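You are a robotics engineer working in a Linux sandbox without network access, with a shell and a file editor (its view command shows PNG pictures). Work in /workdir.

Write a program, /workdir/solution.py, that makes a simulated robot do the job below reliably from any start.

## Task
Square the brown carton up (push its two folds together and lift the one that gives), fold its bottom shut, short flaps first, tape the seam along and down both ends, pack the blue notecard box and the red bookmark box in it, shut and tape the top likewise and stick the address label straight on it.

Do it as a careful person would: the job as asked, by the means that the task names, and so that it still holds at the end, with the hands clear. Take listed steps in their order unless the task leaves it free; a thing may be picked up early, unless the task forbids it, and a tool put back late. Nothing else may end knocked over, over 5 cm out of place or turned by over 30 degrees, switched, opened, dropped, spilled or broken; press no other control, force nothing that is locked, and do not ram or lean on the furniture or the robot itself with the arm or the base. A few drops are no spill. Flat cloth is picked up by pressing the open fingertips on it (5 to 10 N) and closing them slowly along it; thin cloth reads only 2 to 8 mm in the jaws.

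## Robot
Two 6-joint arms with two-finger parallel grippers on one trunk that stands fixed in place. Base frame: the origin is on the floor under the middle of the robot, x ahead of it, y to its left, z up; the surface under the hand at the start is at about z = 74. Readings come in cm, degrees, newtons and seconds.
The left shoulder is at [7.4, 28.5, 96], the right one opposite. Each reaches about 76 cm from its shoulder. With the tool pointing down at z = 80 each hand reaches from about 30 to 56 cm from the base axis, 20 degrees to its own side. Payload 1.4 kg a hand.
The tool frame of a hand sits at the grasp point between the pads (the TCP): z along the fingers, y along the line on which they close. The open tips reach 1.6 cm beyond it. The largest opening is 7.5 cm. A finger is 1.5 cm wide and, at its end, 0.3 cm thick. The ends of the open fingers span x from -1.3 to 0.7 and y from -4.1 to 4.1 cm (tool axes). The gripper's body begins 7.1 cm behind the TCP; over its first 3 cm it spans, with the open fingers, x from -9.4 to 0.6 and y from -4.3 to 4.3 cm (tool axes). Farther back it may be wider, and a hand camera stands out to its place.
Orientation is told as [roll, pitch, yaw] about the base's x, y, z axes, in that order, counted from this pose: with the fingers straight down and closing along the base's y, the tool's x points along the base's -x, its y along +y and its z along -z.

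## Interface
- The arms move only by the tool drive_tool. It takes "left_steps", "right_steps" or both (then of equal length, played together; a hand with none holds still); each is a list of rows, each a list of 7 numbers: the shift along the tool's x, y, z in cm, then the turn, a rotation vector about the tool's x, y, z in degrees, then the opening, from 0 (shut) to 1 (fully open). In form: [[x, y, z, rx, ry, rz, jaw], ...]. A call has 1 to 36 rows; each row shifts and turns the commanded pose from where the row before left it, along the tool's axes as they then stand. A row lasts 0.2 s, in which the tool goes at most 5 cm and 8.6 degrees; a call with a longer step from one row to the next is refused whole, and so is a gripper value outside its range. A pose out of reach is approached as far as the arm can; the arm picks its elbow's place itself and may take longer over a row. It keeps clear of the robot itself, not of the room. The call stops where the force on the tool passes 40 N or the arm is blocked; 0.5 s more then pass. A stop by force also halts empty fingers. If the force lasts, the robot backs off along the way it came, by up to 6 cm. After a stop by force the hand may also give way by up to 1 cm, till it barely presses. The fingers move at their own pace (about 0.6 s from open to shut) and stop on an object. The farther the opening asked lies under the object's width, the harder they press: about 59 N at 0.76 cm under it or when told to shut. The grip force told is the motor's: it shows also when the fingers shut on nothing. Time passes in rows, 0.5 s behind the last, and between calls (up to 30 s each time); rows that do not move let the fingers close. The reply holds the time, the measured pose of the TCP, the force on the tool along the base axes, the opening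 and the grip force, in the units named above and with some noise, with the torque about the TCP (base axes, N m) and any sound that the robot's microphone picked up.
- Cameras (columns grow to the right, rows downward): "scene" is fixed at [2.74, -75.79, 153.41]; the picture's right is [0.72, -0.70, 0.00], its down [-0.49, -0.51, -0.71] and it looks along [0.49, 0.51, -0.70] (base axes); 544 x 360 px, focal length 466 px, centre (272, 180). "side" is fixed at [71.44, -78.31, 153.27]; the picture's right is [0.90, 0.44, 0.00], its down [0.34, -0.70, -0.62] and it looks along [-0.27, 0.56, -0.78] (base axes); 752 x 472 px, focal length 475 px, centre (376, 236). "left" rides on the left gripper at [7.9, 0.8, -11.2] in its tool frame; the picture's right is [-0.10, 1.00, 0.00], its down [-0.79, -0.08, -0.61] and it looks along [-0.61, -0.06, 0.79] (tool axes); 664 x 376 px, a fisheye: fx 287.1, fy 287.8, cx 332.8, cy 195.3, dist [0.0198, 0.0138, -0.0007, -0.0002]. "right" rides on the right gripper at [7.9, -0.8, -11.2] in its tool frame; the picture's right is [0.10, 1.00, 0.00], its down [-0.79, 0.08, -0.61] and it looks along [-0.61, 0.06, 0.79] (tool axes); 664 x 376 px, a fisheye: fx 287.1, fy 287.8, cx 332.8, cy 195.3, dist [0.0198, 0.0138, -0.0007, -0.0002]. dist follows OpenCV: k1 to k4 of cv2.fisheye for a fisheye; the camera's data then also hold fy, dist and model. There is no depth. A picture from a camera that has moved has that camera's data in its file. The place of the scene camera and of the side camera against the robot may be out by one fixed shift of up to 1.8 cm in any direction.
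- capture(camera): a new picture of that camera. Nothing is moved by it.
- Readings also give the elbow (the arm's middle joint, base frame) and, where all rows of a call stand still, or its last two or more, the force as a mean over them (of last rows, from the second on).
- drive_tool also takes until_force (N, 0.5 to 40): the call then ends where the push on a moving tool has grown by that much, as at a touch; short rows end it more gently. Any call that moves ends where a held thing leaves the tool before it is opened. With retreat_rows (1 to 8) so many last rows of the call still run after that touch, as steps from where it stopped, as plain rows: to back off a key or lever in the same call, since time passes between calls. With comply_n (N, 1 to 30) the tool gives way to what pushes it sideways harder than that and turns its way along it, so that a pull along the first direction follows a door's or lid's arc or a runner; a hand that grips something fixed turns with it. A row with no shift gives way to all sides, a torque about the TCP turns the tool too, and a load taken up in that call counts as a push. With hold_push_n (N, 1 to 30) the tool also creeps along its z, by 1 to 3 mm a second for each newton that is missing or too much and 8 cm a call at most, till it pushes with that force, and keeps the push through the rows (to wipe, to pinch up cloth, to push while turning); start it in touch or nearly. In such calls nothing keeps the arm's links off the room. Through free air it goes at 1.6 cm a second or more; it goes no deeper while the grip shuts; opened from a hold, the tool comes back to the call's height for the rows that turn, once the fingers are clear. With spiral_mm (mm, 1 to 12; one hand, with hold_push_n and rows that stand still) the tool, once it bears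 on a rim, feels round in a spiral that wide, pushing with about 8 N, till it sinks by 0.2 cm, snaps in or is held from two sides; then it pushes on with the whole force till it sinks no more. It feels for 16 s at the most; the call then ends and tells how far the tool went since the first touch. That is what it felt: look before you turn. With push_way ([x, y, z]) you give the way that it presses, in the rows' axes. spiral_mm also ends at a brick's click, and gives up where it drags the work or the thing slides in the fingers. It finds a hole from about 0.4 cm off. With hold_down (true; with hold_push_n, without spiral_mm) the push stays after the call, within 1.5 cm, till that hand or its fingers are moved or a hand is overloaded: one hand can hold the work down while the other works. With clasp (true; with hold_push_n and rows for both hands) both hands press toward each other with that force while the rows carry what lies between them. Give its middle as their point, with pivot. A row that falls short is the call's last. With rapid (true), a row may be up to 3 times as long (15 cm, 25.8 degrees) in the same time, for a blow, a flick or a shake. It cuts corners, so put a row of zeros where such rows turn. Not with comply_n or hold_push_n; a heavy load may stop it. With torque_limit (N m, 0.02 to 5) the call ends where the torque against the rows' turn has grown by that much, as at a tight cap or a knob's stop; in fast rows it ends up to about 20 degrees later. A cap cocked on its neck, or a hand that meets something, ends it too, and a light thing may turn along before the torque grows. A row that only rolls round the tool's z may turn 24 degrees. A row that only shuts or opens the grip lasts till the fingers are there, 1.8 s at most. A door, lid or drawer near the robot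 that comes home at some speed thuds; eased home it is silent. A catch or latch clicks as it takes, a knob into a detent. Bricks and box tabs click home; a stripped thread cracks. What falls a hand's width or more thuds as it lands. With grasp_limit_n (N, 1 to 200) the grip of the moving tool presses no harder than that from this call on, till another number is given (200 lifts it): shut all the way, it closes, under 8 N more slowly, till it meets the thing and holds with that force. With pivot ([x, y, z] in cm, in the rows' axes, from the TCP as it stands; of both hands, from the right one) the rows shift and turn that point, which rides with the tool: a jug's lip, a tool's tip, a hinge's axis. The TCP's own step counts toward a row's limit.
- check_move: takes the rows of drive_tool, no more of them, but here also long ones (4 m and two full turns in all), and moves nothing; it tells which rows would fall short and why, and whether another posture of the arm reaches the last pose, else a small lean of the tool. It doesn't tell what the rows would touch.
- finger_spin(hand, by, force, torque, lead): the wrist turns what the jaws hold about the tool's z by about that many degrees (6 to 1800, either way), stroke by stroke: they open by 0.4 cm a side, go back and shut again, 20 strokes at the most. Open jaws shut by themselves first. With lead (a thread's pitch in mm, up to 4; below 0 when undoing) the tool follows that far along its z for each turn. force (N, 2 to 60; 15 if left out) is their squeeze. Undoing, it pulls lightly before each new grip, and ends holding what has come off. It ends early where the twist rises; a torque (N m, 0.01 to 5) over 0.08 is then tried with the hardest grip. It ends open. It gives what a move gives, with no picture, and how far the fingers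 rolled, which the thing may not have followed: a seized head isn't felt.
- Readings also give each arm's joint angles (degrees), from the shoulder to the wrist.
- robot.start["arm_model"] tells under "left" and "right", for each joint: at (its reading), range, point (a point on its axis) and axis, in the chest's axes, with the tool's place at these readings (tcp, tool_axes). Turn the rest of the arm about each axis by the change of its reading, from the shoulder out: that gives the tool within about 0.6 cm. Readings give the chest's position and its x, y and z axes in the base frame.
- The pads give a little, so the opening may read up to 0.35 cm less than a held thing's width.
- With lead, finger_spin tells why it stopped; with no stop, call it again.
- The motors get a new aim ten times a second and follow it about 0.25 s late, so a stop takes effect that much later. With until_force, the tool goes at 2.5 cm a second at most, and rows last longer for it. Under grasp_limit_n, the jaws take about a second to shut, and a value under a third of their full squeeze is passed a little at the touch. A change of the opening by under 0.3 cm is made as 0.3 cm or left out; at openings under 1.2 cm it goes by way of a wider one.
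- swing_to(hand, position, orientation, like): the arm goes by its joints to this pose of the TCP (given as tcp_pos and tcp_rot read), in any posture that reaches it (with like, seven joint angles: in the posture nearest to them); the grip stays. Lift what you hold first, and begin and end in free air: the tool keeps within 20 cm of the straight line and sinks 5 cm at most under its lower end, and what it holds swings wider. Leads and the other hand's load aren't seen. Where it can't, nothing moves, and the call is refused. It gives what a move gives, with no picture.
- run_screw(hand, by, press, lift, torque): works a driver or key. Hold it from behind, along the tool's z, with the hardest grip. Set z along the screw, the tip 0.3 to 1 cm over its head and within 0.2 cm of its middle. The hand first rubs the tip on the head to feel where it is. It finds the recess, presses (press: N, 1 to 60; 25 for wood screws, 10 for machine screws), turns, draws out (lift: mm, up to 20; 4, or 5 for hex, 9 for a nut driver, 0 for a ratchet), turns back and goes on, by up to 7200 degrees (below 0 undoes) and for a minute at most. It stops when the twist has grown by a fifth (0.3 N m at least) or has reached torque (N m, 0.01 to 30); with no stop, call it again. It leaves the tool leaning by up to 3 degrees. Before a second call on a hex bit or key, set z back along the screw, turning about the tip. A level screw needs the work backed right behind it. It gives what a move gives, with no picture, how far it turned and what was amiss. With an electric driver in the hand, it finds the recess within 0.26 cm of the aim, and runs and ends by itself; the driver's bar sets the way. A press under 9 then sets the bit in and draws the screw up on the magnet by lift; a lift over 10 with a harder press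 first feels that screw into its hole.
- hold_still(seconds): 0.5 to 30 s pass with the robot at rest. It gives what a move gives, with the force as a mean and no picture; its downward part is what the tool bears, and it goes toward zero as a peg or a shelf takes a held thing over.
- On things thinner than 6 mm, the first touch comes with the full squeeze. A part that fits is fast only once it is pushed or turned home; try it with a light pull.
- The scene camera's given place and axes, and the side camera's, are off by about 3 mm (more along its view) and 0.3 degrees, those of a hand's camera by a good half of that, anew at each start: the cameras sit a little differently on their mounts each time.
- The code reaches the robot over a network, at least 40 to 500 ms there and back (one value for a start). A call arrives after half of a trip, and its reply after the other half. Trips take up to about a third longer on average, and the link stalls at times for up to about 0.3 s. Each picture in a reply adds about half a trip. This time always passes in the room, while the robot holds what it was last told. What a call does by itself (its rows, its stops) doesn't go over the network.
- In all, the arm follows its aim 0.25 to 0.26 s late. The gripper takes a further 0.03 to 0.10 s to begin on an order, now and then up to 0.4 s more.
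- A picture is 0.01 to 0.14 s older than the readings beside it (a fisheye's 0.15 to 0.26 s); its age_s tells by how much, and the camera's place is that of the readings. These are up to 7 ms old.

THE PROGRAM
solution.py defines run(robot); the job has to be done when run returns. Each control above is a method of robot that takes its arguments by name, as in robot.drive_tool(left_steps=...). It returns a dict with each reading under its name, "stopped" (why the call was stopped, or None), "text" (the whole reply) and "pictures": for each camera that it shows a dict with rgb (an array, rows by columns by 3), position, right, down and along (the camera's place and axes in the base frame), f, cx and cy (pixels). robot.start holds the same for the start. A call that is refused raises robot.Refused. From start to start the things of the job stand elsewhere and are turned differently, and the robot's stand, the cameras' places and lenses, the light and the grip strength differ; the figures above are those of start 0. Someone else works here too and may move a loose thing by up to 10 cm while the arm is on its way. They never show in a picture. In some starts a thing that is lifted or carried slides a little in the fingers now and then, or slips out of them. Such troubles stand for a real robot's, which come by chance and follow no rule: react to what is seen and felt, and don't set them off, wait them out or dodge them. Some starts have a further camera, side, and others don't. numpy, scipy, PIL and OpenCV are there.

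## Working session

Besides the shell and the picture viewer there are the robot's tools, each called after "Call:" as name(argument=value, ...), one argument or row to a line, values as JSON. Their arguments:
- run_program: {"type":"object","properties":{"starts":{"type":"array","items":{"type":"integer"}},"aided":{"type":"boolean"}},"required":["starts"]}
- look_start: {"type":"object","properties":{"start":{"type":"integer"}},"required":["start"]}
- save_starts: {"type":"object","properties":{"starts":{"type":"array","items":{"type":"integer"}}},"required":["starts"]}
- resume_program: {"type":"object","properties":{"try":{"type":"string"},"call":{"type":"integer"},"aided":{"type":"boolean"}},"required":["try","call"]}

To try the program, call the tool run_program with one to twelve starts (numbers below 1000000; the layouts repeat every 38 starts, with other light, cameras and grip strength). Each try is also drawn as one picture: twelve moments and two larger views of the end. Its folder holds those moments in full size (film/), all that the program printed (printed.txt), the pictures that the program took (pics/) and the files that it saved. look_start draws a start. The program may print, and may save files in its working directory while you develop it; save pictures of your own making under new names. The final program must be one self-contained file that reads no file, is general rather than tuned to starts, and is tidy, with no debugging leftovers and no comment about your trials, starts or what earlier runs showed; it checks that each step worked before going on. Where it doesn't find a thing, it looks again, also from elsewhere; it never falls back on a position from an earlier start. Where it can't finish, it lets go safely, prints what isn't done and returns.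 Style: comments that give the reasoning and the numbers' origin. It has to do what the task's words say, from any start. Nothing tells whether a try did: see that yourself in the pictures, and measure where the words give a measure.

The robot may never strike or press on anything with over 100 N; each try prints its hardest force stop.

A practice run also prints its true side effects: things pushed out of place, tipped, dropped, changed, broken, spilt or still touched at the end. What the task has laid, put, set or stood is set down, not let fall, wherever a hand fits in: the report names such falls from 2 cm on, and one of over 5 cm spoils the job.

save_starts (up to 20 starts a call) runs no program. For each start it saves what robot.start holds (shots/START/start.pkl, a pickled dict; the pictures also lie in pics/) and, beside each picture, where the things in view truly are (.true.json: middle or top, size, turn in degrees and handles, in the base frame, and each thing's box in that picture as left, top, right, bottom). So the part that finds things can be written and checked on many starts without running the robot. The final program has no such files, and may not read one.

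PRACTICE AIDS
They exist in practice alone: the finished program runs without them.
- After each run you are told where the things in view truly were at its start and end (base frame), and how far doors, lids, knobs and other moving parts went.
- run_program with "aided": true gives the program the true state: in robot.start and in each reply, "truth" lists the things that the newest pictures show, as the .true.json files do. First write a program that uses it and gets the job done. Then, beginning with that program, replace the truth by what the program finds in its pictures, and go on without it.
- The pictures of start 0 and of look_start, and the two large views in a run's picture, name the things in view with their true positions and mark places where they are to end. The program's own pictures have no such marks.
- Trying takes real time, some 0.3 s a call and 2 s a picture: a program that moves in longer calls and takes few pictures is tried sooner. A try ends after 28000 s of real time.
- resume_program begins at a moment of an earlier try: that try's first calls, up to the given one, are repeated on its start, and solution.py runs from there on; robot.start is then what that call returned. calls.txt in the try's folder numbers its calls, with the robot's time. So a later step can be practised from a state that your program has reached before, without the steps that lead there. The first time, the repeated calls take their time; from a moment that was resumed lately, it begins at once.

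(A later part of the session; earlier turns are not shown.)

```bash
cd /workdir; cat src/20_eyes.py src/30_shapes.py
```

```text
# ---------------------------------------------------------------- the cameras

class View:
    """A picture with its camera's place, axes (right, down, along) and lens."""

    def __init__(self, camera, picture):
        self.camera = camera
        self.rgb = picture["rgb"]
        self.place = vec(picture["position"])
        self.turn = Rotation.from_matrix(np.c_[picture["right"], picture["down"], picture["along"]]).as_matrix()
        self.focal = vec(picture["f"], picture.get("fy", picture["f"]))
        self.middle = vec(picture["cx"], picture["cy"])
        self.bend = [*picture["dist"][::-1], 1] if picture.get("model") == "fisheye" else None
        # Pixels that show the robot itself or what it holds.
        self.hidden = np.zeros(self.rgb.shape[:2], np.uint8)
        self.joints = None
        self.table_tint, self.table_light = np.zeros(3), 4.6

    def pixels(self, points):
        p = (points - self.place) @ self.turn
        if self.bend is None:
            return self.middle + self.focal * p[..., :2] / np.maximum(p[..., 2:], 1e-3)
        across = np.linalg.norm(p[..., :2], axis=-1, keepdims=True) + 1e-9
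        angle = np.arctan2(across, p[..., 2:])
        return self.middle + self.focal * p[..., :2] / across * angle * np.polyval(self.bend, angle ** 2)

    def sample(self, points):
        """The colours seen at a grid of points, and where the view of them is free."""
        at = self.pixels(points).astype(np.float32)
        colours = cv2.remap(self.rgb.astype(np.float32), at, None, cv2.INTER_LINEAR)
        free = cv2.remap(1 - self.hidden.astype(np.float32), at, None, cv2.INTER_LINEAR) > 0.99
        rays = points - self.place
        # A fisheye's picture ends in a black rim some 62 degrees off its axis.
        return colours, free & (rays @ self.turn[:, 2] > cos(60) * np.linalg.norm(rays, axis=-1))

    def hide(self, centres, radii):
        around = np.arange(0, 360, 24)[:, None]
        for centre, radius in zip(centres, radii):
            ray = centre - self.place
            far = np.linalg.norm(ray)
            if far > radius + 0.3 and ray @ self.turn[:, 2] > 0:
                a, b, _ = axes(ray, self.turn[:, 0] + 1e-3).T
                rim = centre + (a * cos(around) + b * sin(around)) * radius / np.sqrt(1 - (radius / far) ** 2)
                cv2.fillPoly(self.hidden, [np.clip(self.pixels(rim), -3000, 3000).astype(np.int32)], 1)


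class Eyes:
    """Takes pictures and puts their cameras where they truly are."""

    def __init__(self, robot, arms):
        self.robot, self.arms = robot, arms
        pictures = robot.start["pictures"]
        self.fixed = [camera for camera in ("scene", "side") if camera in pictures]
        # Each camera's place and axes, as told and as found: in its tool's frame, or else the room's.
        self.told = {}
        for camera in (*HANDS, *self.fixed):
            view = View(camera, pictures.get(camera) or robot.capture(camera=camera)["pictures"][camera])
            tool = arms.reading(camera) if camera in HANDS else Aim(np.zeros(3), np.eye(3))
            self.told[camera] = ((view.place - tool.place) @ tool.turn, tool.turn.T @ view.turn)
        self.seat = dict(self.told)

    def take(self, camera):
        view = View(camera, self.robot.capture(camera=camera)["pictures"][camera])
        if camera in HANDS:
            place, turn = self.told[camera]
            turn = view.turn @ turn.T
            view.joints = self.arms.bent_joints(camera, Aim(view.place - turn @ place, turn))
        self.locate(view)
        for hand in HANDS:
            own = hand == camera
            joints = view.joints if own else self.arms.joints(hand, self.arms.measured(hand))
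            centres, radii = self.arms.balls(hand, joints, self.arms.reading(hand).jaw)
            view.hide(centres, radii + (0.35 if own else 1.2))
        table_in(view)
        return view

    def locate(self, view):
        view.place, view.turn = self.seat[view.camera]
        if view.camera in HANDS:
            tool = Posture(self.arms.mount[view.camera], view.joints)
            view.place, view.turn = tool.place + tool.turn @ view.place, tool.turn @ view.turn


def tint_and_light(colours):
    """Log colour split into a part that shade does not change and the brightness."""
    logs = np.log(colours + 6)
    light = logs.mean(axis=-1)
    return logs - light[..., None], light


# ---------------------------------------------------------------- calibration

# The readings of the arms are off by some degrees a joint, which puts the fingers centimetres
# from where they are believed to be. The table's mottled top serves as a target: the same spot,
# seen from many postures, has to come out at the same place.
PER_CM = 3
PLAN = np.stack(np.broadcast_arrays(*np.ix_(np.arange(14, 96, 1 / PER_CM), np.arange(-78, 54, 1 / PER_CM)),
                                    TABLE), axis=-1)
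# Postures of the right arm (the left one mirrors them) in which each joint takes widely different
# angles while the camera looks at the table and the hand stays 15 cm above it.
SURVEY = vec((-25, 6, 84, 75, -18, -6), (-26, -26, 147, -3, 31, -86), (-24, -12, 130, 48, 70, -1),
             (-19, 18, 116, 65, 53, 100), (3, 24, 68, 73, -11, 67), (34, 42, 43, 69, 5, -102),
             (55, 22, 111, 61, -45, -96), (63, 21, 115, 27, -74, -61))
MIRROR = {"left": vec(-1, 1, 1, 1, -1, -1), "right": np.ones(6)}


def table_in(view):
    """On the plan's grid: the brightness seen and where that is bare table. Notes the table's colour."""
    colours, free = view.sample(PLAN)
    rays = PLAN - view.place
    free &= -rays[..., 2] > 0.4 * np.linalg.norm(rays, axis=-1)
    tint, light = tint_and_light(colours)
    grey = free & (np.abs(tint).max(axis=-1) < 0.25) & (light > 3) & (light < 5.3)
    if grey.sum() < 300:
        return light, np.zeros_like(grey)
    view.table_tint, view.table_light = np.median(tint[grey], axis=0), np.median(light[grey])
    bare = free & (np.abs(tint - view.table_tint).max(axis=-1) < 0.1) & (np.abs(light - view.table_light) < 0.6)
    return light, cv2.erode(bare.astype(np.uint8), np.ones((5, 5), np.uint8)) > 0


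def mottling(view):
    light, bare = table_in(view)
    bare = bare.astype(np.float32)
    fine, coarse = (cv2.GaussianBlur(light * bare, (0, 0), cm * PER_CM)
                    / (cv2.GaussianBlur(bare, (0, 0), cm * PER_CM) + 1e-4) for cm in (0.25, 1.2))
    return np.clip(fine - coarse, -0.07, 0.07) * bare, bare


def same_spots(first, second, reach):
    """Pairs of places on the plan at which two pictures show the same 8 cm patch of table."""
    half, reach, pitch = 4 * PER_CM, int(reach * PER_CM), 5 * PER_CM
    size = 2 * half + 1
    shared = np.minimum(*(cv2.blur(bare, (size, size)) for _, bare in (first, second))) > 0.85
    first, second = np.pad(first[0], half), np.pad(second[0], half + reach)
    pairs = []
    for i, j in np.argwhere(shared[::pitch, ::pitch]) * pitch:
        likeness = cv2.matchTemplate(second[i:i + size + 2 * reach, j:j + size + 2 * reach],
                                     first[i:i + size, j:j + size], cv2.TM_CCOEFF_NORMED)
        a, b = np.unravel_index(likeness.argmax(), likeness.shape)
        if likeness[a, b] > 0.65 and 0 < a < 2 * reach and 0 < b < 2 * reach:
            low, top, high = np.c_[likeness[a - 1:a + 2, b], likeness[a, b - 1:b + 2]]
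            peak = vec(a, b) - reach + (high - low) / (2 * (2 * top - low - high) + 1e-9)
            pairs.append((PLAN[i, j], PLAN[i, j] + np.r_[peak, 0] / PER_CM))
    return vec(pairs).reshape(-1, 2, 3)


def calibrate(eyes, views):
    """Find the arms' mounts and the cameras' seats. Returns the matches and their median error."""
    cameras = [*HANDS, *eyes.fixed]
    # Expected errors in cm and degrees. An arm: joint offsets, shoulder's place, its lean.
    # A camera: place and turn. Each picture's joints may have some play of their own.
    spread = [[3] * 6 + [0.7] * 3 + [1] * 2] * 2 + [[0.15] * 3 + [0.2] * 3] * 2
    spread += [[1] * 3 + [0.3] * 3] * len(eyes.fixed) + [[0.08] * 6 * len(views)]
    cuts, spread = np.cumsum([len(s) for s in spread])[:-1], np.concatenate(spread)

    def placed(guess):
        parts = np.split(guess * spread, cuts)
        for hand, e in zip(HANDS, parts):
            eyes.arms.mount[hand] = Mount(BELIEVED[hand].place + e[6:9], turned([*e[9:], 0]), e[:6])
        places, turns = np.zeros((len(views), 3)), np.zeros((len(views), 3, 3))
        for camera, e in zip(cameras, parts[2:]):
            place, turn = eyes.seat[camera] = eyes.told[camera][0] + e[:3], turned(e[3:]) @ eyes.told[camera][1]
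            own = [k for k, view in enumerate(views) if view.camera == camera]
            if camera in HANDS:
                tool = Posture(eyes.arms.mount[camera],
                               vec([views[k].joints for k in own]) + parts[-1].reshape(-1, 6)[own])
                place, turn = tool.place + tool.turn @ place, tool.turn @ turn
            places[own], turns[own] = place, turn
        return places, turns

    def misses(guess):
        places, turns = placed(guess)
        directions = np.einsum("nkij,nkj->nki", turns[pairs], rays)
        stretch = (TABLE - places[pairs][..., 2]) / directions[..., 2]
        spots = places[pairs] + directions * stretch[..., None]
        # Divided by the stretch, or the fit would gain by shrinking the whole scene.
        return (spots[:, 0, :2] - spots[:, 1, :2]) / stretch.mean(axis=1)[:, None]

    def costs(guess):
        e = misses(guess) / tolerance
        return np.r_[(e / (1 + (e ** 2).sum(axis=1, keepdims=True) / 2) ** 0.4).ravel(), guess]

    guess = np.zeros(len(spread))
    for reach, tolerance in ((8, 1), (3, 0.25), (1.2, 0.07)):
        patterns = [mottling(view) for view in views]
        pairs, rays = [], []
        for i, j in combinations(range(len(views)), 2):
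            spots = same_spots(patterns[i], patterns[j], reach)
            if len(spots) >= 3:
                pairs += [(i, j)] * len(spots)
                rays += [[(spot - views[k].place) @ views[k].turn for spot, k in zip(two, (i, j))]
                         for two in spots]
        if len(pairs) < 30:
            return len(pairs), np.inf
        pairs, rays = np.array(pairs), vec(rays)
        guess = least_squares(costs, guess, max_nfev=20).x
        for view, place, turn in zip(views, *placed(guess)):
            view.place, view.turn = place, turn
    return len(pairs), np.median(np.abs(misses(guess)))

# ---------------------------------------------------------------- shapes in pictures

def above(value, edge, soft=0.04):
    return np.clip((value - edge) / (2 * soft) + 0.5, 0, 1)


def colour_classes(colours, view):
    """How well each pixel fits each material, from 0 to 1.

    The table is neutral grey, so its colour in the same picture takes out the lamp and the camera.
    The edges lie midway between the materials' log colour ratios.
    """
    tint, light = tint_and_light(colours)
    tint, light = tint - view.table_tint, light - view.table_light
    redder, yellower = tint[..., 0] - tint[..., 1], tint[..., 1] - tint[..., 2]
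    red = above(redder, 0.25, 0.08) * above(0.55 * redder, yellower)
    card = above(yellower, 0.15) * above(0.62, yellower) * above(yellower, 0.9 * redder)
    roll = above(yellower, 0.45, 0.1)
    blue = above(-redder - yellower, 0.2, 0.06)
    white = above(light, 0.45, 0.1) * above(0.14, np.abs(yellower)) * above(0.3, np.abs(redder))
    return {"card": card, "gun": np.maximum(red, roll), "white": white,
            "blue": np.maximum(blue, 0.75 * white), "red": np.maximum(red, 0.75 * white)}


class Sight:
    """What one picture says about a thing: a cut-out around it, each pixel for it or against it."""

    def __init__(self, view, centre, radius, material, table, others=()):
        ray = centre - view.place
        far = np.linalg.norm(ray)
        slope = min(1.4, radius / np.sqrt(max(far ** 2 - radius ** 2, 1)))
        self.place, self.turn = view.place, axes(ray, view.turn[:, 0] + 1e-3)
        self.focal = min(1.3 * view.focal[0], 130 / slope)
        self.half = int(self.focal * slope)
        steps = np.arange(-self.half, self.half + 1) / self.focal
        self.rays = np.stack(np.broadcast_arrays(steps, steps[:, None], 1), axis=-1) @ self.turn.T
        self.colours, free = view.sample(self.place + self.rays)
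        for other in others:
            free &= self.cover(other.parts()) == 0
        votes = 2 * colour_classes(self.colours, view)[material] - 1
        # Beyond the table the room may have any colour, so there a match proves nothing.
        behind = self.place + self.rays * (TABLE - self.place[2]) / np.minimum(self.rays[..., 2:], -1e-3)
        votes = np.where(table.distance(behind) < 0.1, votes, np.minimum(votes, 0))
        self.votes = (votes * free).astype(np.float32)
        # A pixel's area at the thing, with the sharper picture counting for more.
        self.weight = far / self.focal

    def cover(self, parts):
        mask = np.zeros(self.rays.shape[:2], np.uint8)
        p = (np.concatenate(parts) - self.place) @ self.turn
        pixels = (16 * (self.half + self.focal * p[:, :2] / np.maximum(p[:, 2:], 1))).astype(np.int32)
        first = 0
        for part in parts:
            cv2.fillConvexPoly(mask, cv2.convexHull(pixels[first:first + len(part)]), 1, cv2.LINE_8, 4)
            first += len(part)
        return mask

    def score(self, parts):
        return self.weight * float(np.vdot(self.votes, self.cover(parts)))


def agreement(sights, parts):
    """From -1 to 1, how far the pixels inside the outline show the thing, and the share seen at all."""
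    masks = [sight.cover(parts) for sight in sights]
    seen = sum(s.weight * np.abs(s.votes[m > 0]).sum() for s, m in zip(sights, masks))
    whole = sum(s.weight * m.sum() for s, m in zip(sights, masks))
    return sum(sight.score(parts) for sight in sights) / (seen + 1), seen / (whole + 1)


def best_fit(sights, shape, spread):
    """The changes to a shape, expected to be about as large as spread, that suit the pictures best.

    An evolution strategy: try a cloud of changes, then move and reshape the cloud towards the best.
    """
    random, size = np.random.default_rng(0), len(spread)
    middle, cloud = np.zeros(size), np.eye(size)
    for _ in range(14 + 2 * size):
        tries = random.multivariate_normal(middle, cloud, 16 + 4 * size)
        scores = []
        for one in tries:
            parts = shape(one * spread).parts()
            scores.append(sum(sight.score(parts) for sight in sights) - 0.5 * one @ one)
        best = tries[np.argsort(scores)[-4 - size:]] - middle
        middle, cloud = middle + best.mean(axis=0), 0.4 * cloud + 0.6 * best.T @ best / len(best)
    return shape(middle * spread)


def block(x, y, z):
    """The corners of a block between those limits."""
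    return vec([(a, b, c) for a in x for b in y for c in z])


def drum(x, y, z, radius):
    return vec([(x + radius * cos(a), y + radius * sin(a), c) for a in range(0, 360, 20) for c in z])


@dataclass
class Thing:
    """A rigid thing: its outline as convex parts, and the box around it, in its own frame."""
    name: str
    material: str
    size: np.ndarray
    outline: list
    place: np.ndarray = field(default_factory=lambda: np.zeros(3))
    turn: np.ndarray = field(default_factory=lambda: np.eye(3))

    def parts(self):
        return [self.place + part @ self.turn.T for part in self.outline]

    def box(self):
        return Box(self.place, self.turn, self.size / 2)

    def slid(self, change):
        return replace(self, place=self.place + (*change[:2], 0), turn=turned(Z * change[2]) @ self.turn)

    @property
    def yaw(self):
        return heading(self.turn[:, 0])


def brick(name, material, size, height=None):
    size = vec(size)
    return Thing(name, material, size, [block(*np.outer(size, (-0.5, 0.5)))],
                 Z * (TABLE + (height or size[2] / 2)))


def plan_votes(views, material, height, table):
    """On a 1 cm grid at that height: how far the pictures agree that the material is there."""
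    grid = PLAN[::PER_CM, ::PER_CM] * (1, 1, 0) + Z * height
    total, count = np.zeros(grid.shape[:2]), np.zeros(grid.shape[:2])
    for view in views:
        colours, free = view.sample(grid)
        rays = grid - view.place
        weight = free * np.maximum(-rays[..., 2] / np.linalg.norm(rays, axis=-1) - 0.3, 0)
        total += weight * (2 * colour_classes(colours, view)[material] - 1)
        count += weight
    votes = (total / (count + 0.05)).astype(np.float32)
    return grid, np.where(table.distance(PLAN[::PER_CM, ::PER_CM]) < 0.1, votes, np.minimum(votes, 0))


def search_plan(views, thing, table, others=()):
    """The place and turn, to about 1 cm and 5 degrees, at which the thing's plan fits best."""
    grid, votes = plan_votes(views, thing.material, thing.place[2], table)
    for other in others:
        for part in other.parts():
            corners = np.round(part[:, 1::-1] - grid[0, 0, 1::-1]).astype(np.int32)
            cv2.fillConvexPoly(votes, cv2.convexHull(corners), -0.5)
    half = int(max(np.linalg.norm(part[:, :2] - thing.place[:2], axis=1).max() for part in thing.parts())) + 3
    best = (-np.inf, None)
    for yaw in range(0, 360, 6):
        inside = np.zeros((2 * half + 1,) * 2, np.uint8)
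        for part in thing.slid((0, 0, yaw)).parts():
            corners = np.round(part[:, 1::-1] - thing.place[1::-1] + half).astype(np.int32)
            cv2.fillConvexPoly(inside, cv2.convexHull(corners), 1)
        # The rim around it must not be of the same colour, or any larger patch would do.
        rim = cv2.dilate(inside, np.ones((5, 5), np.uint8)) - inside
        fit = cv2.filter2D(votes, -1, inside / inside.sum() - 0.5 * rim / rim.sum(),
                           borderType=cv2.BORDER_CONSTANT)
        at = np.unravel_index(fit.argmax(), fit.shape)
        if fit[at] > best[0]:
            best = (fit[at], thing.slid((*(grid[at] - thing.place)[:2], yaw)))
    return best[1]


# ---------------------------------------------------------------- the things of the job

# Sizes are those of the things themselves. The carton: between the middles of its walls.
LENGTH, WIDTH, HEIGHT, CARD = 21.0, 14.4, 9.6, 0.35
# Per wall (two short, two long): its flaps' creases from mid-height, their length and width.
CREASE, FLAP, FLAP_WIDTH = vec(4.4, 4.4, 4.8, 4.8), vec(7.2, 7.2, 7.4, 7.4), vec(13.4, 13.4, 20.4, 20.4)


@dataclass
class Carton:
    """The axes run along the long walls, across them, and through the tube to its upper end.

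    Walls and flaps are counted: short at +x, short at -x, long at +y, long at -y.
    A flap is at 0 degrees in line with its wall and at 90 when shut.
    """
    place: np.ndarray
    turn: np.ndarray
    corner: float = 90.0
    upper: np.ndarray = field(default_factory=lambda: np.zeros(4))
    lower: np.ndarray = field(default_factory=lambda: np.zeros(4))
    name = "carton"
    material = "card"

    def walls(self):
        """Each wall's middle, the direction along it and its inward normal."""
        d, n, _ = self.turn.T
        short, out = n * sin(self.corner) - d * cos(self.corner), d * sin(self.corner) + n * cos(self.corner)
        middles = self.place + vec(d * LENGTH, -d * LENGTH, short * WIDTH, -short * WIDTH) / 2
        return middles, vec(short, short, d, d), vec(-out, out, -n, n)

    def parts(self):
        middles, along, inward = self.walls()
        u = self.turn[:, 2]
        plates = [(middles, along * vec(WIDTH, WIDTH, LENGTH, LENGTH)[:, None], CREASE[:, None] * 2 * u, inward)]
        for end, angles in ((u, self.upper[:, None]), (-u, self.lower[:, None])):
            reach = (end * cos(angles) + inward * sin(angles)) * FLAP[:, None]
            plates.append((middles + CREASE[:, None] * end + reach / 2, along * FLAP_WIDTH[:, None], reach,
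                           inward * cos(angles) - end * sin(angles)))
        signs = block((-0.5, 0.5), (-0.5, 0.5), (-CARD / 2, CARD / 2))
        return [part for centres, *edges in plates for part in centres[:, None] + signs @ np.stack(edges, axis=1)]

    def hinge(self, k):
        """The middle of an upper flap's crease, and the way in which it folds."""
        middles, _, inward = self.walls()
        return middles[k] + CREASE[k] * self.turn[:, 2], inward[k]

    def box(self):
        corners = (np.concatenate(self.parts()) - self.place) @ self.turn
        low, high = corners.min(axis=0), corners.max(axis=0)
        return Box(self.place + self.turn @ (low + high) / 2, self.turn, (high - low) / 2)

    def slid(self, change):
        return replace(self, place=self.place + (*change[:2], 0), turn=turned(Z * change[2]) @ self.turn)

    def bent(self, change):
        """Slid, with its corner angle changed, and the upper flaps if the change goes on."""
        corner = self.corner + change[3]
        rise = self.turn[2, 1] * WIDTH / 2 * (sin(corner) - sin(self.corner))
        return replace(self, place=self.place + rise * Z, corner=corner,
                       upper=self.upper + (change[4:] if len(change) > 4 else 0)).slid(change)

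    @property
    def yaw(self):
        return heading(self.turn[:, 0])


def lying_carton(place, yaw, corner):
    """The tube on one of its long walls."""
    d = level(yaw)
    return Carton(vec(*place[:2], TABLE + CARD / 2 + WIDTH / 2 * sin(corner)), np.c_[d, Z, np.cross(d, Z)], corner)


def standing_carton(place, yaw, on_flaps):
    """The tube on end: on its open flaps, or on its shut bottom."""
    if on_flaps:
        return Carton(vec(*place[:2], TABLE + CREASE[2] + FLAP[2]), turned(Z * yaw))
    return Carton(vec(*place[:2], TABLE + CREASE[2] + CARD / 2), turned(Z * yaw), lower=SHUT)


SHUT = np.full(4, 90.0)
# Two layers of card with a little air between them.
FLAT = 3.5
GOODS = (brick("blue notecard box", "blue", (5.4, 9.6, 3.2)), brick("red bookmark box", "red", (4.6, 12, 2.6)))
LABEL = brick("label", "white", (6.4, 9.6, 0.02), height=7.5)
FEEDER = brick("label feeder", None, (12, 11.8, 7.5))
# The leaflet leans back on a stand; its white lower margin is what is looked for.
LEAFLET_FOOT = brick("leaflet", "white", (1.5, 42, 1.5))
GUN = Thing("tape gun", "gun", vec(30.7, 12.5, 5.8),
            [drum(3.75, 0.85, (-2.35, 2.45), 5.4), block((-15.25, -3), (-2.8, -0.6), (-1.75, 1.75))], Z * (TABLE + 2.9))
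```

```bash
cd /workdir; cat src/40_room.py src/50_carry.py
```

```text
# ---------------------------------------------------------------- the workplace

def table_top(views):
    """The table as a box: only at its height do all pictures show the same mottling."""
    patterns, bare = vec([mottling(view) for view in views]).swapaxes(0, 1)
    squares = (patterns ** 2).sum(axis=0)
    shared, whole = (cv2.blur(a, (7, 7)) for a in (patterns.sum(axis=0) ** 2 - squares,
                                                   squares * (bare.sum(axis=0) - 1)))
    alike = shared > 0.6 * whole + 1e-4
    rows, columns = (np.flatnonzero(alike.sum(axis=k) > 12 * PER_CM) for k in (1, 0))
    low, high = PLAN[rows[0], columns[0]] - 10 * Z, PLAN[rows[-1], columns[-1]]
    return Box((low + high) / 2, np.eye(3), (high - low) / 2)


def leaflet_at(foot):
    """The sheet rises 26.5 cm over 19.3 cm; the wedge under it is taken to be full."""
    turn = turned(Z * wrap(foot.yaw, 180)) @ turned(Y * -54)
    sheet = brick("leaflet", None, (33, 43, 12))
    return replace(sheet, place=foot.place + turn @ vec(15.5, 0, -6), turn=turn)


def feeder_under(label):
    """The label sticks out of its feeder towards the robot."""
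    yaw = wrap(label.yaw + 90, 180)
    return FEEDER.slid((*(label.place + 3.5 * level(yaw))[:2], yaw))


def roomiest(candidates, rate, ample=2.0):
    """The first candidate that leaves ample room, or else the one that leaves the most, and that room."""
    best, most = None, -np.inf
    for candidate in candidates:
        room = rate(candidate)
        if room > most:
            best, most = candidate, room
        if room >= ample:
            break
    return best, most


def choose(what, candidates, rate, ample=2.0):
    best, room = roomiest(candidates, rate, ample)
    # The balls and boxes are a little larger than what they stand for.
    check(room > -1, f"there is no room to {what}")
    return best


def check(condition, complaint):
    if not condition:
        raise Failed(complaint)


def apart(first, second):
    """The gap between two boxes along the axis that parts them best; below 0 they overlap."""
    ways = np.c_[first.axes, second.axes].T
    reach = sum(np.abs(ways @ box.axes) @ box.half for box in (first, second))
    return (np.abs(ways @ (first.centre - second.centre)) - reach).max()


# Out of the other arm's way, with the hand high beside the trunk.
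REST = vec(-50, -20, 125, 75, 0, 0)
# In the tool's frame: the middle of the part of the picture that the fingers leave free.
GAZE = unit((-0.25, 0, 0.97))


class Work:
    """The robot with all that it has found out about the table and the things on it."""

    def __init__(self, robot):
        self.robot = robot
        self.arms = Arms(robot)
        self.eyes = Eyes(robot, self.arms)
        self.table = None
        self.things = {}
        # Each thing's place when first taken, and the grip on the gun.
        self.homes, self.gun_grip = {}, None

    @property
    def carton(self):
        return self.things["carton"]

    @property
    def edge(self):
        return self.table.centre[0] - self.table.half[0]

    def note(self, thing):
        self.things[thing.name] = thing
        return thing

    def boxes(self, *without):
        """What the arms keep clear of. A wall may stand behind the table and at its right end."""
        if self.table is None:
            # Until it has been seen: anything up to 9 cm tall on the table, 32 cm out of reach.
            return [on_table((60, 0), 0, (84, 240, 9)), on_table((85, 0), 0, (36, 240, 32))]
        walls = [Box(self.table.centre + way * (self.table.half + 22), np.eye(3), 200 - 180 * np.abs(way))
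                 for way in (X, -Y)]
        things = [thing.box() for name, thing in self.things.items() if name not in without]
        return walls + things + [self.table] * ("table" not in without)

    def ease(self, *touched, loads=None, without=(), **ways):
        """The room that the ways leave; the fingers may meet the table and the things given."""
        boxes = self.boxes("table", *without, *(thing.name for thing in touched))
        return self.arms.ease(boxes, [self.table, *(thing.box() for thing in touched)], loads, **ways)

    def gap_round(self, thing, *without):
        """The gap that the thing would keep from the others."""
        box = thing.box()
        return min(apart(box, other) for other in self.boxes("table", thing.name, *without))

    def over_table(self, points):
        """How far the points lie inside the table's outline."""
        return (self.table.half - np.abs(vec(points) - self.table.centre))[..., :2].min()

    def travel(self, *without, **aims):
        """Bring the hands to their aims, one after the other, clearing the way where needed."""
        def gap(hand):
            return self.arms.clearance(hand, self.arms.joints(hand, aims[hand]), [], aims[hand].jaw)

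        for hand in sorted(aims, key=gap, reverse=True):
            other = other_than(hand)
            arrived = other in aims and np.allclose(self.arms.aim[other].place, aims[other].place, atol=0.1)
            if gap(hand) < 4 and not arrived and not self.arms.aim[other].force.any():
                self.rest(other)
            self.arms.travel(hand, aims[hand], self.boxes(*without))

    def rest(self, *hands):
        for hand in hands:
            posture = Posture(self.arms.mount[hand], REST * MIRROR[hand])
            self.arms.travel(hand, Aim(posture.place, posture.turn), self.boxes())

    def picture(self, *cameras):
        # A hand's picture is up to 0.26 s old, so the arms have to be at rest before it.
        self.arms.reply = self.robot.hold_still(seconds=0.5)
        return [self.eyes.take(camera) for camera in cameras]

    def outlooks(self, hand, point, distance):
        """Poses from which the hand's camera sees the point, those near the present one first."""
        camera, aims = self.eyes.seat[hand][0], []
        for towards, tilt, roll in product(range(-90, 91, 30), (20, 40), (0, -50, 50)):
            turn = pointing(towards + (-30 if hand == "left" else 30), tilt, roll) @ axes(GAZE, X).T
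            aims.append(Aim(point - turn @ (distance * GAZE + camera), turn))
        now = self.arms.joints(hand)
        return sorted(aims, key=lambda aim: np.linalg.norm(self.arms.joints(hand, aim) - now))

    def look_at(self, hand, point, distance):
        """Take the hand to where its camera has a free view of the point, and take a picture."""
        other = other_than(hand)
        twin, radii = self.arms.balls(other, self.arms.joints(other))

        def rate(aim):
            line = np.linspace(aim.place + aim.turn @ self.eyes.seat[hand][0], point, 8)[:6]
            free = (np.linalg.norm(line[:, None] - twin, axis=-1) - radii).min() - 3
            return min(free, self.arms.ease(self.boxes(), **{hand: aim, other: self.arms.aim[other]}))

        self.travel(**{hand: choose("look", self.outlooks(hand, point, distance), rate, ample=4)})
        return self.picture(hand)

    def sights(self, thing, views):
        """The best few sights of the thing, where it is thought to be."""
        box = thing.box()
        others = [other for name, other in self.things.items()
                  if name != thing.name and (thing.name, name) != (LABEL.name, FEEDER.name)]
        sights = [Sight(view, box.centre, np.linalg.norm(box.half) + 3, thing.material, self.table, others)
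                  for view in views if (box.centre - view.place) @ view.turn[:, 2] > 0]
        parts = thing.parts()
        return sorted(sights, key=lambda s: -s.weight * np.abs(s.votes * s.cover(parts)).sum())[:5]

    def fit(self, thing, views, shape=None, spread=(1, 1, 5)):
        """The thing as the pictures show it, or None if it is not about where it was thought."""
        sights = self.sights(thing, views)
        thing = best_fit(sights, shape or thing.slid, vec(spread))
        match, seen = agreement(sights, thing.parts())
        return thing if match > 0.4 and seen > 0.15 else None

    def search(self, thing, views):
        """Look for the thing all over the table."""
        others = [other for name, other in self.things.items() if name not in (thing.name, FEEDER.name)]
        return self.fit(search_plan(views, thing, self.table, others), views)

    def sweep(self, postures=SURVEY):
        """Pictures of the whole table from both hands and the fixed cameras."""
        views = []
        for hand in HANDS:
            self.rest(other_than(hand))
            for q in postures * MIRROR[hand]:
                if self.table is None or self.arms.clearance(hand, q, self.boxes()) > 3:
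                    posture = Posture(self.arms.mount[hand], q)
                    self.arms.travel(hand, Aim(posture.place, posture.turn, 0), self.boxes())
                    views += self.picture(hand)
        self.rest(hand)
        return views + self.picture(*self.eyes.fixed)

    def inspect(self, spread, hands=HANDS):
        """Look at the carton and fit its place, turn, corner angle and, given more spreads, upper flaps."""
        views = [view for hand in hands for view in self.look_at(hand, self.carton.box().centre, 38)]
        found = self.fit(self.carton, views + self.picture(*self.eyes.fixed), self.carton.bent, spread)
        check(found, "the carton is not as it should be")
        return self.note(found)

    def find(self, thing, views):
        """The thing where it now is: near its known place, else anywhere in these or new pictures."""
        found = self.fit(thing, views) or self.search(thing, self.sweep())
        check(found, f"the {thing.name} is not to be seen")
        return self.note(found)


def survey(work):
    """Calibrate the arms and cameras, and find the table and all things on it."""
    views = work.sweep()
    matches, error = calibrate(work.eyes, views)
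    # A good fit has over a thousand matches that agree to about 0.03 of a pixel's angle times 100.
    check(matches > 300 and error < 0.1, "the arms could not be calibrated on the table's pattern")
    for hand in HANDS:
        work.arms.aim[hand] = work.arms.measured(hand)
    work.table = table_top(views)
    work.things = {}
    foot = work.search(LEAFLET_FOOT, views)
    if foot:
        work.note(leaflet_at(foot))
    for thing in (GUN, *GOODS, LABEL, lying_carton((0, 0), 0, FLAT)):
        found = work.search(thing, views) or work.search(thing, work.sweep())
        check(found, f"the {thing.name} is not to be seen")
        work.note(found)
    work.note(feeder_under(work.things[LABEL.name]))
    # End for end the flat carton has the same outline but for the slits between its flaps.
    sights = work.sights(work.carton, views)
    work.note(max((best_fit(sights, work.carton.slid((0, 0, turn)).slid, vec(0.5, 0.5, 2)) for turn in (0, 180)),
                  key=lambda carton: sum(sight.score(carton.parts()) for sight in sights)))


# ---------------------------------------------------------------- picking and placing

@dataclass
class Grip:
    """The TCP's pose in a thing's own frame, with the jaws' opening before and width after."""
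    place: np.ndarray
    turn: np.ndarray
    opening: float
    width: float

    def aim(self, thing, jaw=0, force=(0, 0, 0), contact=(0, 0, 0)):
        return Aim(thing.place + thing.turn @ self.place, thing.turn @ self.turn, jaw, vec(force),
                   (vec(contact) - self.place) @ self.turn)

    def held(self, thing, tool):
        turn = tool.turn @ self.turn.T
        return replace(thing, place=tool.place - turn @ self.place, turn=turn)

    def load(self, thing):
        if thing.name == GUN.name:
            weight, centre, balls = GUN_WEIGHT, vec(3.25, 0, 0), GUN_BALLS
        else:
            x, y, radius = thing.size / 2 - (1, 1, 0)
            weight, centre, balls = 0.6, np.zeros(3), vec(list(product((-x, x), (-y, 0, y), [0], [radius])))
        return Load(weight, (centre - self.place) @ self.turn,
                    np.c_[(balls[:, :3] - self.place) @ self.turn, balls[:, 3]])


def handle_grip(camera_side, tilt):
    """On the gun's handle just behind the roll, the fingers leaning towards the roll."""
    return Grip(vec(-6, -1.7, -0.2), axes(vec(sin(tilt), 0, -cos(tilt)), camera_side * X), 0.7, 2.2)


# The wrist cannot roll far enough to take the gun for taping from where it lies, so the gun is
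# first turned with the hand the other way round.
CARRYING, TAPING = handle_grip(-1, 20), handle_grip(1, 15)
GUN_WEIGHT = 4.3
GUN_BALLS = vec([(x, -1.7, 0, 1.8) for x in (-13.7, -10.7, -7.7, -4.7)]
                + [(3.75 + 3 * cos(a), 0.85 + 3 * sin(a), z, 2.4) for a in range(0, 360, 60) for z in (-0.8, 0.8)]
                + [(13.3, -4.1, -1, 2.2), (13.3, -4.1, 1, 2.2), (10.3, -3.6, 0, 2.5), (-1.7, -2.6, 0, 2.5)])


def box_grips(thing, tilts=(0, 15, 30)):
    """From above across the width, the fingertips 1.6 cm down its sides."""
    width, _, height = thing.size
    return [Grip(Z * height / 2, pointing(towards, tilt), (width + 1.9) / OPENING, width)
            for tilt in tilts for towards in (90, -90)]


def ease_of_grip(work, hand, thing, grip):
    aim = grip.aim(thing, grip.opening)
    # Fingers may pass close by a neighbour; 1.5 cm more keeps that from ruling the choice.
    return min(work.ease(thing, **{hand: [aim, aim.shifted(9 * Z)]}) + 1.5,
               work.ease(*{**work.things, thing.name: thing}.values(), **{hand: [aim, aim.shifted(9 * Z)]}))


def pick(work, hand, name, plan):
    """Grip the thing as plan(thing) says. Returns the grip, with the thing not yet lifted."""
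    arms = work.arms
    for _ in range(3):
        thing = work.things[name]
        grip = plan(thing)
        over = grip.aim(thing, grip.opening).shifted(10 * Z)
        # Held as for taping, the camera would be past the roll, which it has to see.
        work.travel(**{hand: over.shifted(5 * thing.turn[:, 0] * (grip is TAPING))})
        found = work.find(thing, work.picture(hand))
        if np.linalg.norm(found.place - thing.place) < 2 and abs(wrap(found.yaw - thing.yaw)) < 12 \
                and np.linalg.norm(arms.aim[hand].place - over.place) < 6:
            break
    else:
        raise Failed(f"the {name} does not stay where it was seen")
    work.homes.setdefault(name, found)
    aim = grip.aim(found, grip.opening)
    arms.move(**{hand: aim.shifted(5 * Z)})
    arms.move(step=1.5, **{hand: aim})
    # The small boxes are light card: 14 N carries them and leaves them whole.
    width = arms.grip(hand, 0, grasp_limit_n=200 if name == GUN.name else 14)
    check(abs(width - grip.width) < 0.7, f"the {hand} hand has missed the {name}")
    arms.load[hand] = grip.load(found)
    return grip


def put(work, hand, thing, grip, opening=None):
    """Lower the thing from above its place and let go."""
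    arms = work.arms
    arms.move(step=1, **{hand: grip.aim(thing).shifted(-0.1 * Z)})
    check(abs(arms.width(hand) - grip.width) < 0.7, f"the {thing.name} is no longer in the {hand} hand")
    arms.load[hand] = Load()
    arms.move(**{hand: grip.aim(thing)})
    arms.grip(hand, opening or grip.opening, grasp_limit_n=200)
    arms.move(**{hand: arms.aim[hand].shifted(9 * Z)})
    work.note(thing)


def carry(work, hand, name, aim):
    """Go straight if that is free, since a thing that slips then falls least far."""
    way = [work.arms.aim[hand].towards(aim, k) for k in np.linspace(0, 1, 12)]
    other = other_than(hand)
    if work.arms.ease(work.boxes(name), **{hand: way, other: work.arms.aim[other]}) > 0.8:
        work.arms.move(step=2.5, **{hand: way})
    else:
        work.travel(name, **{hand: aim})


def shift(work, hand, name, places, grips, lift):
    """Take the thing to the first of the places that suits, keeping it low over the table."""
    def plan(thing):
        nonlocal goal
        usable = [(grip, ease_of_grip(work, hand, thing, grip)) for grip in grips]
        goal, (grip, _) = choose(f"move the {name}", product(places, usable),
                                 lambda c: c[1][1] if c[1][1] < 0 else
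                                 min(c[1][1], ease_of_grip(work, hand, c[0], c[1][0])))
        return grip

    goal = None
    grip = pick(work, hand, name, plan)
    thing = work.things[name]
    work.arms.move(step=1, **{hand: grip.aim(thing).shifted(lift * Z)})
    carry(work, hand, name, grip.aim(goal).shifted(lift * Z))
    put(work, hand, goal, grip)


def laid(thing, x, y, yaw):
    return thing.slid((x - thing.place[0], y - thing.place[1], yaw - thing.yaw))


def turn_gun(work):
    """Lay the gun to the right of the work, turned so that it can be taken for taping."""
    gun = work.things[GUN.name]
    places = [laid(gun, work.edge + x, y, yaw)
              for y, yaw, x in product(range(-61, -45, 3), (30, 38, 46), (15, 12, 18))]
    places = [place for place in places
              if work.gap_round(place, "carton") > 2 and ease_of_grip(work, "right", place, TAPING) > 2.5]
    shift(work, "right", GUN.name, places, [CARRYING], lift=4)


def return_gun(work):
    shift(work, "right", GUN.name, [work.homes[GUN.name]], [CARRYING], lift=4)


def clear_goods(work):
    """Move each box, where needed, to the left of the work and within easy reach of the left hand."""
    def handy(thing):
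        return (thing.box().corners()[:, 1].min() > 11 and
                max(ease_of_grip(work, "left", thing, grip) for grip in box_grips(thing, [0])) > 2)

    # The one farther left goes first, as it may be in the other's way.
    for thing in sorted((work.things[good.name] for good in GOODS), key=lambda thing: -thing.place[1]):
        if not handy(thing):
            spots = sorted(product(work.edge + np.arange(6, 26, 3), range(16, 40, 3), (90, 45, 0, 135)),
                           key=lambda spot: np.linalg.norm(spot[:2] - thing.place[:2]))
            places = (laid(thing, x, y, thing.yaw + wrap(yaw - thing.yaw, 180)) for x, y, yaw in spots)
            places = [place for place in places if work.over_table(place.box().corners()) > 1.5
                      and work.gap_round(place) > 3]
            shift(work, "left", thing.name, list(islice(filter(handy, places), 12)), box_grips(thing), lift=4.5)
```

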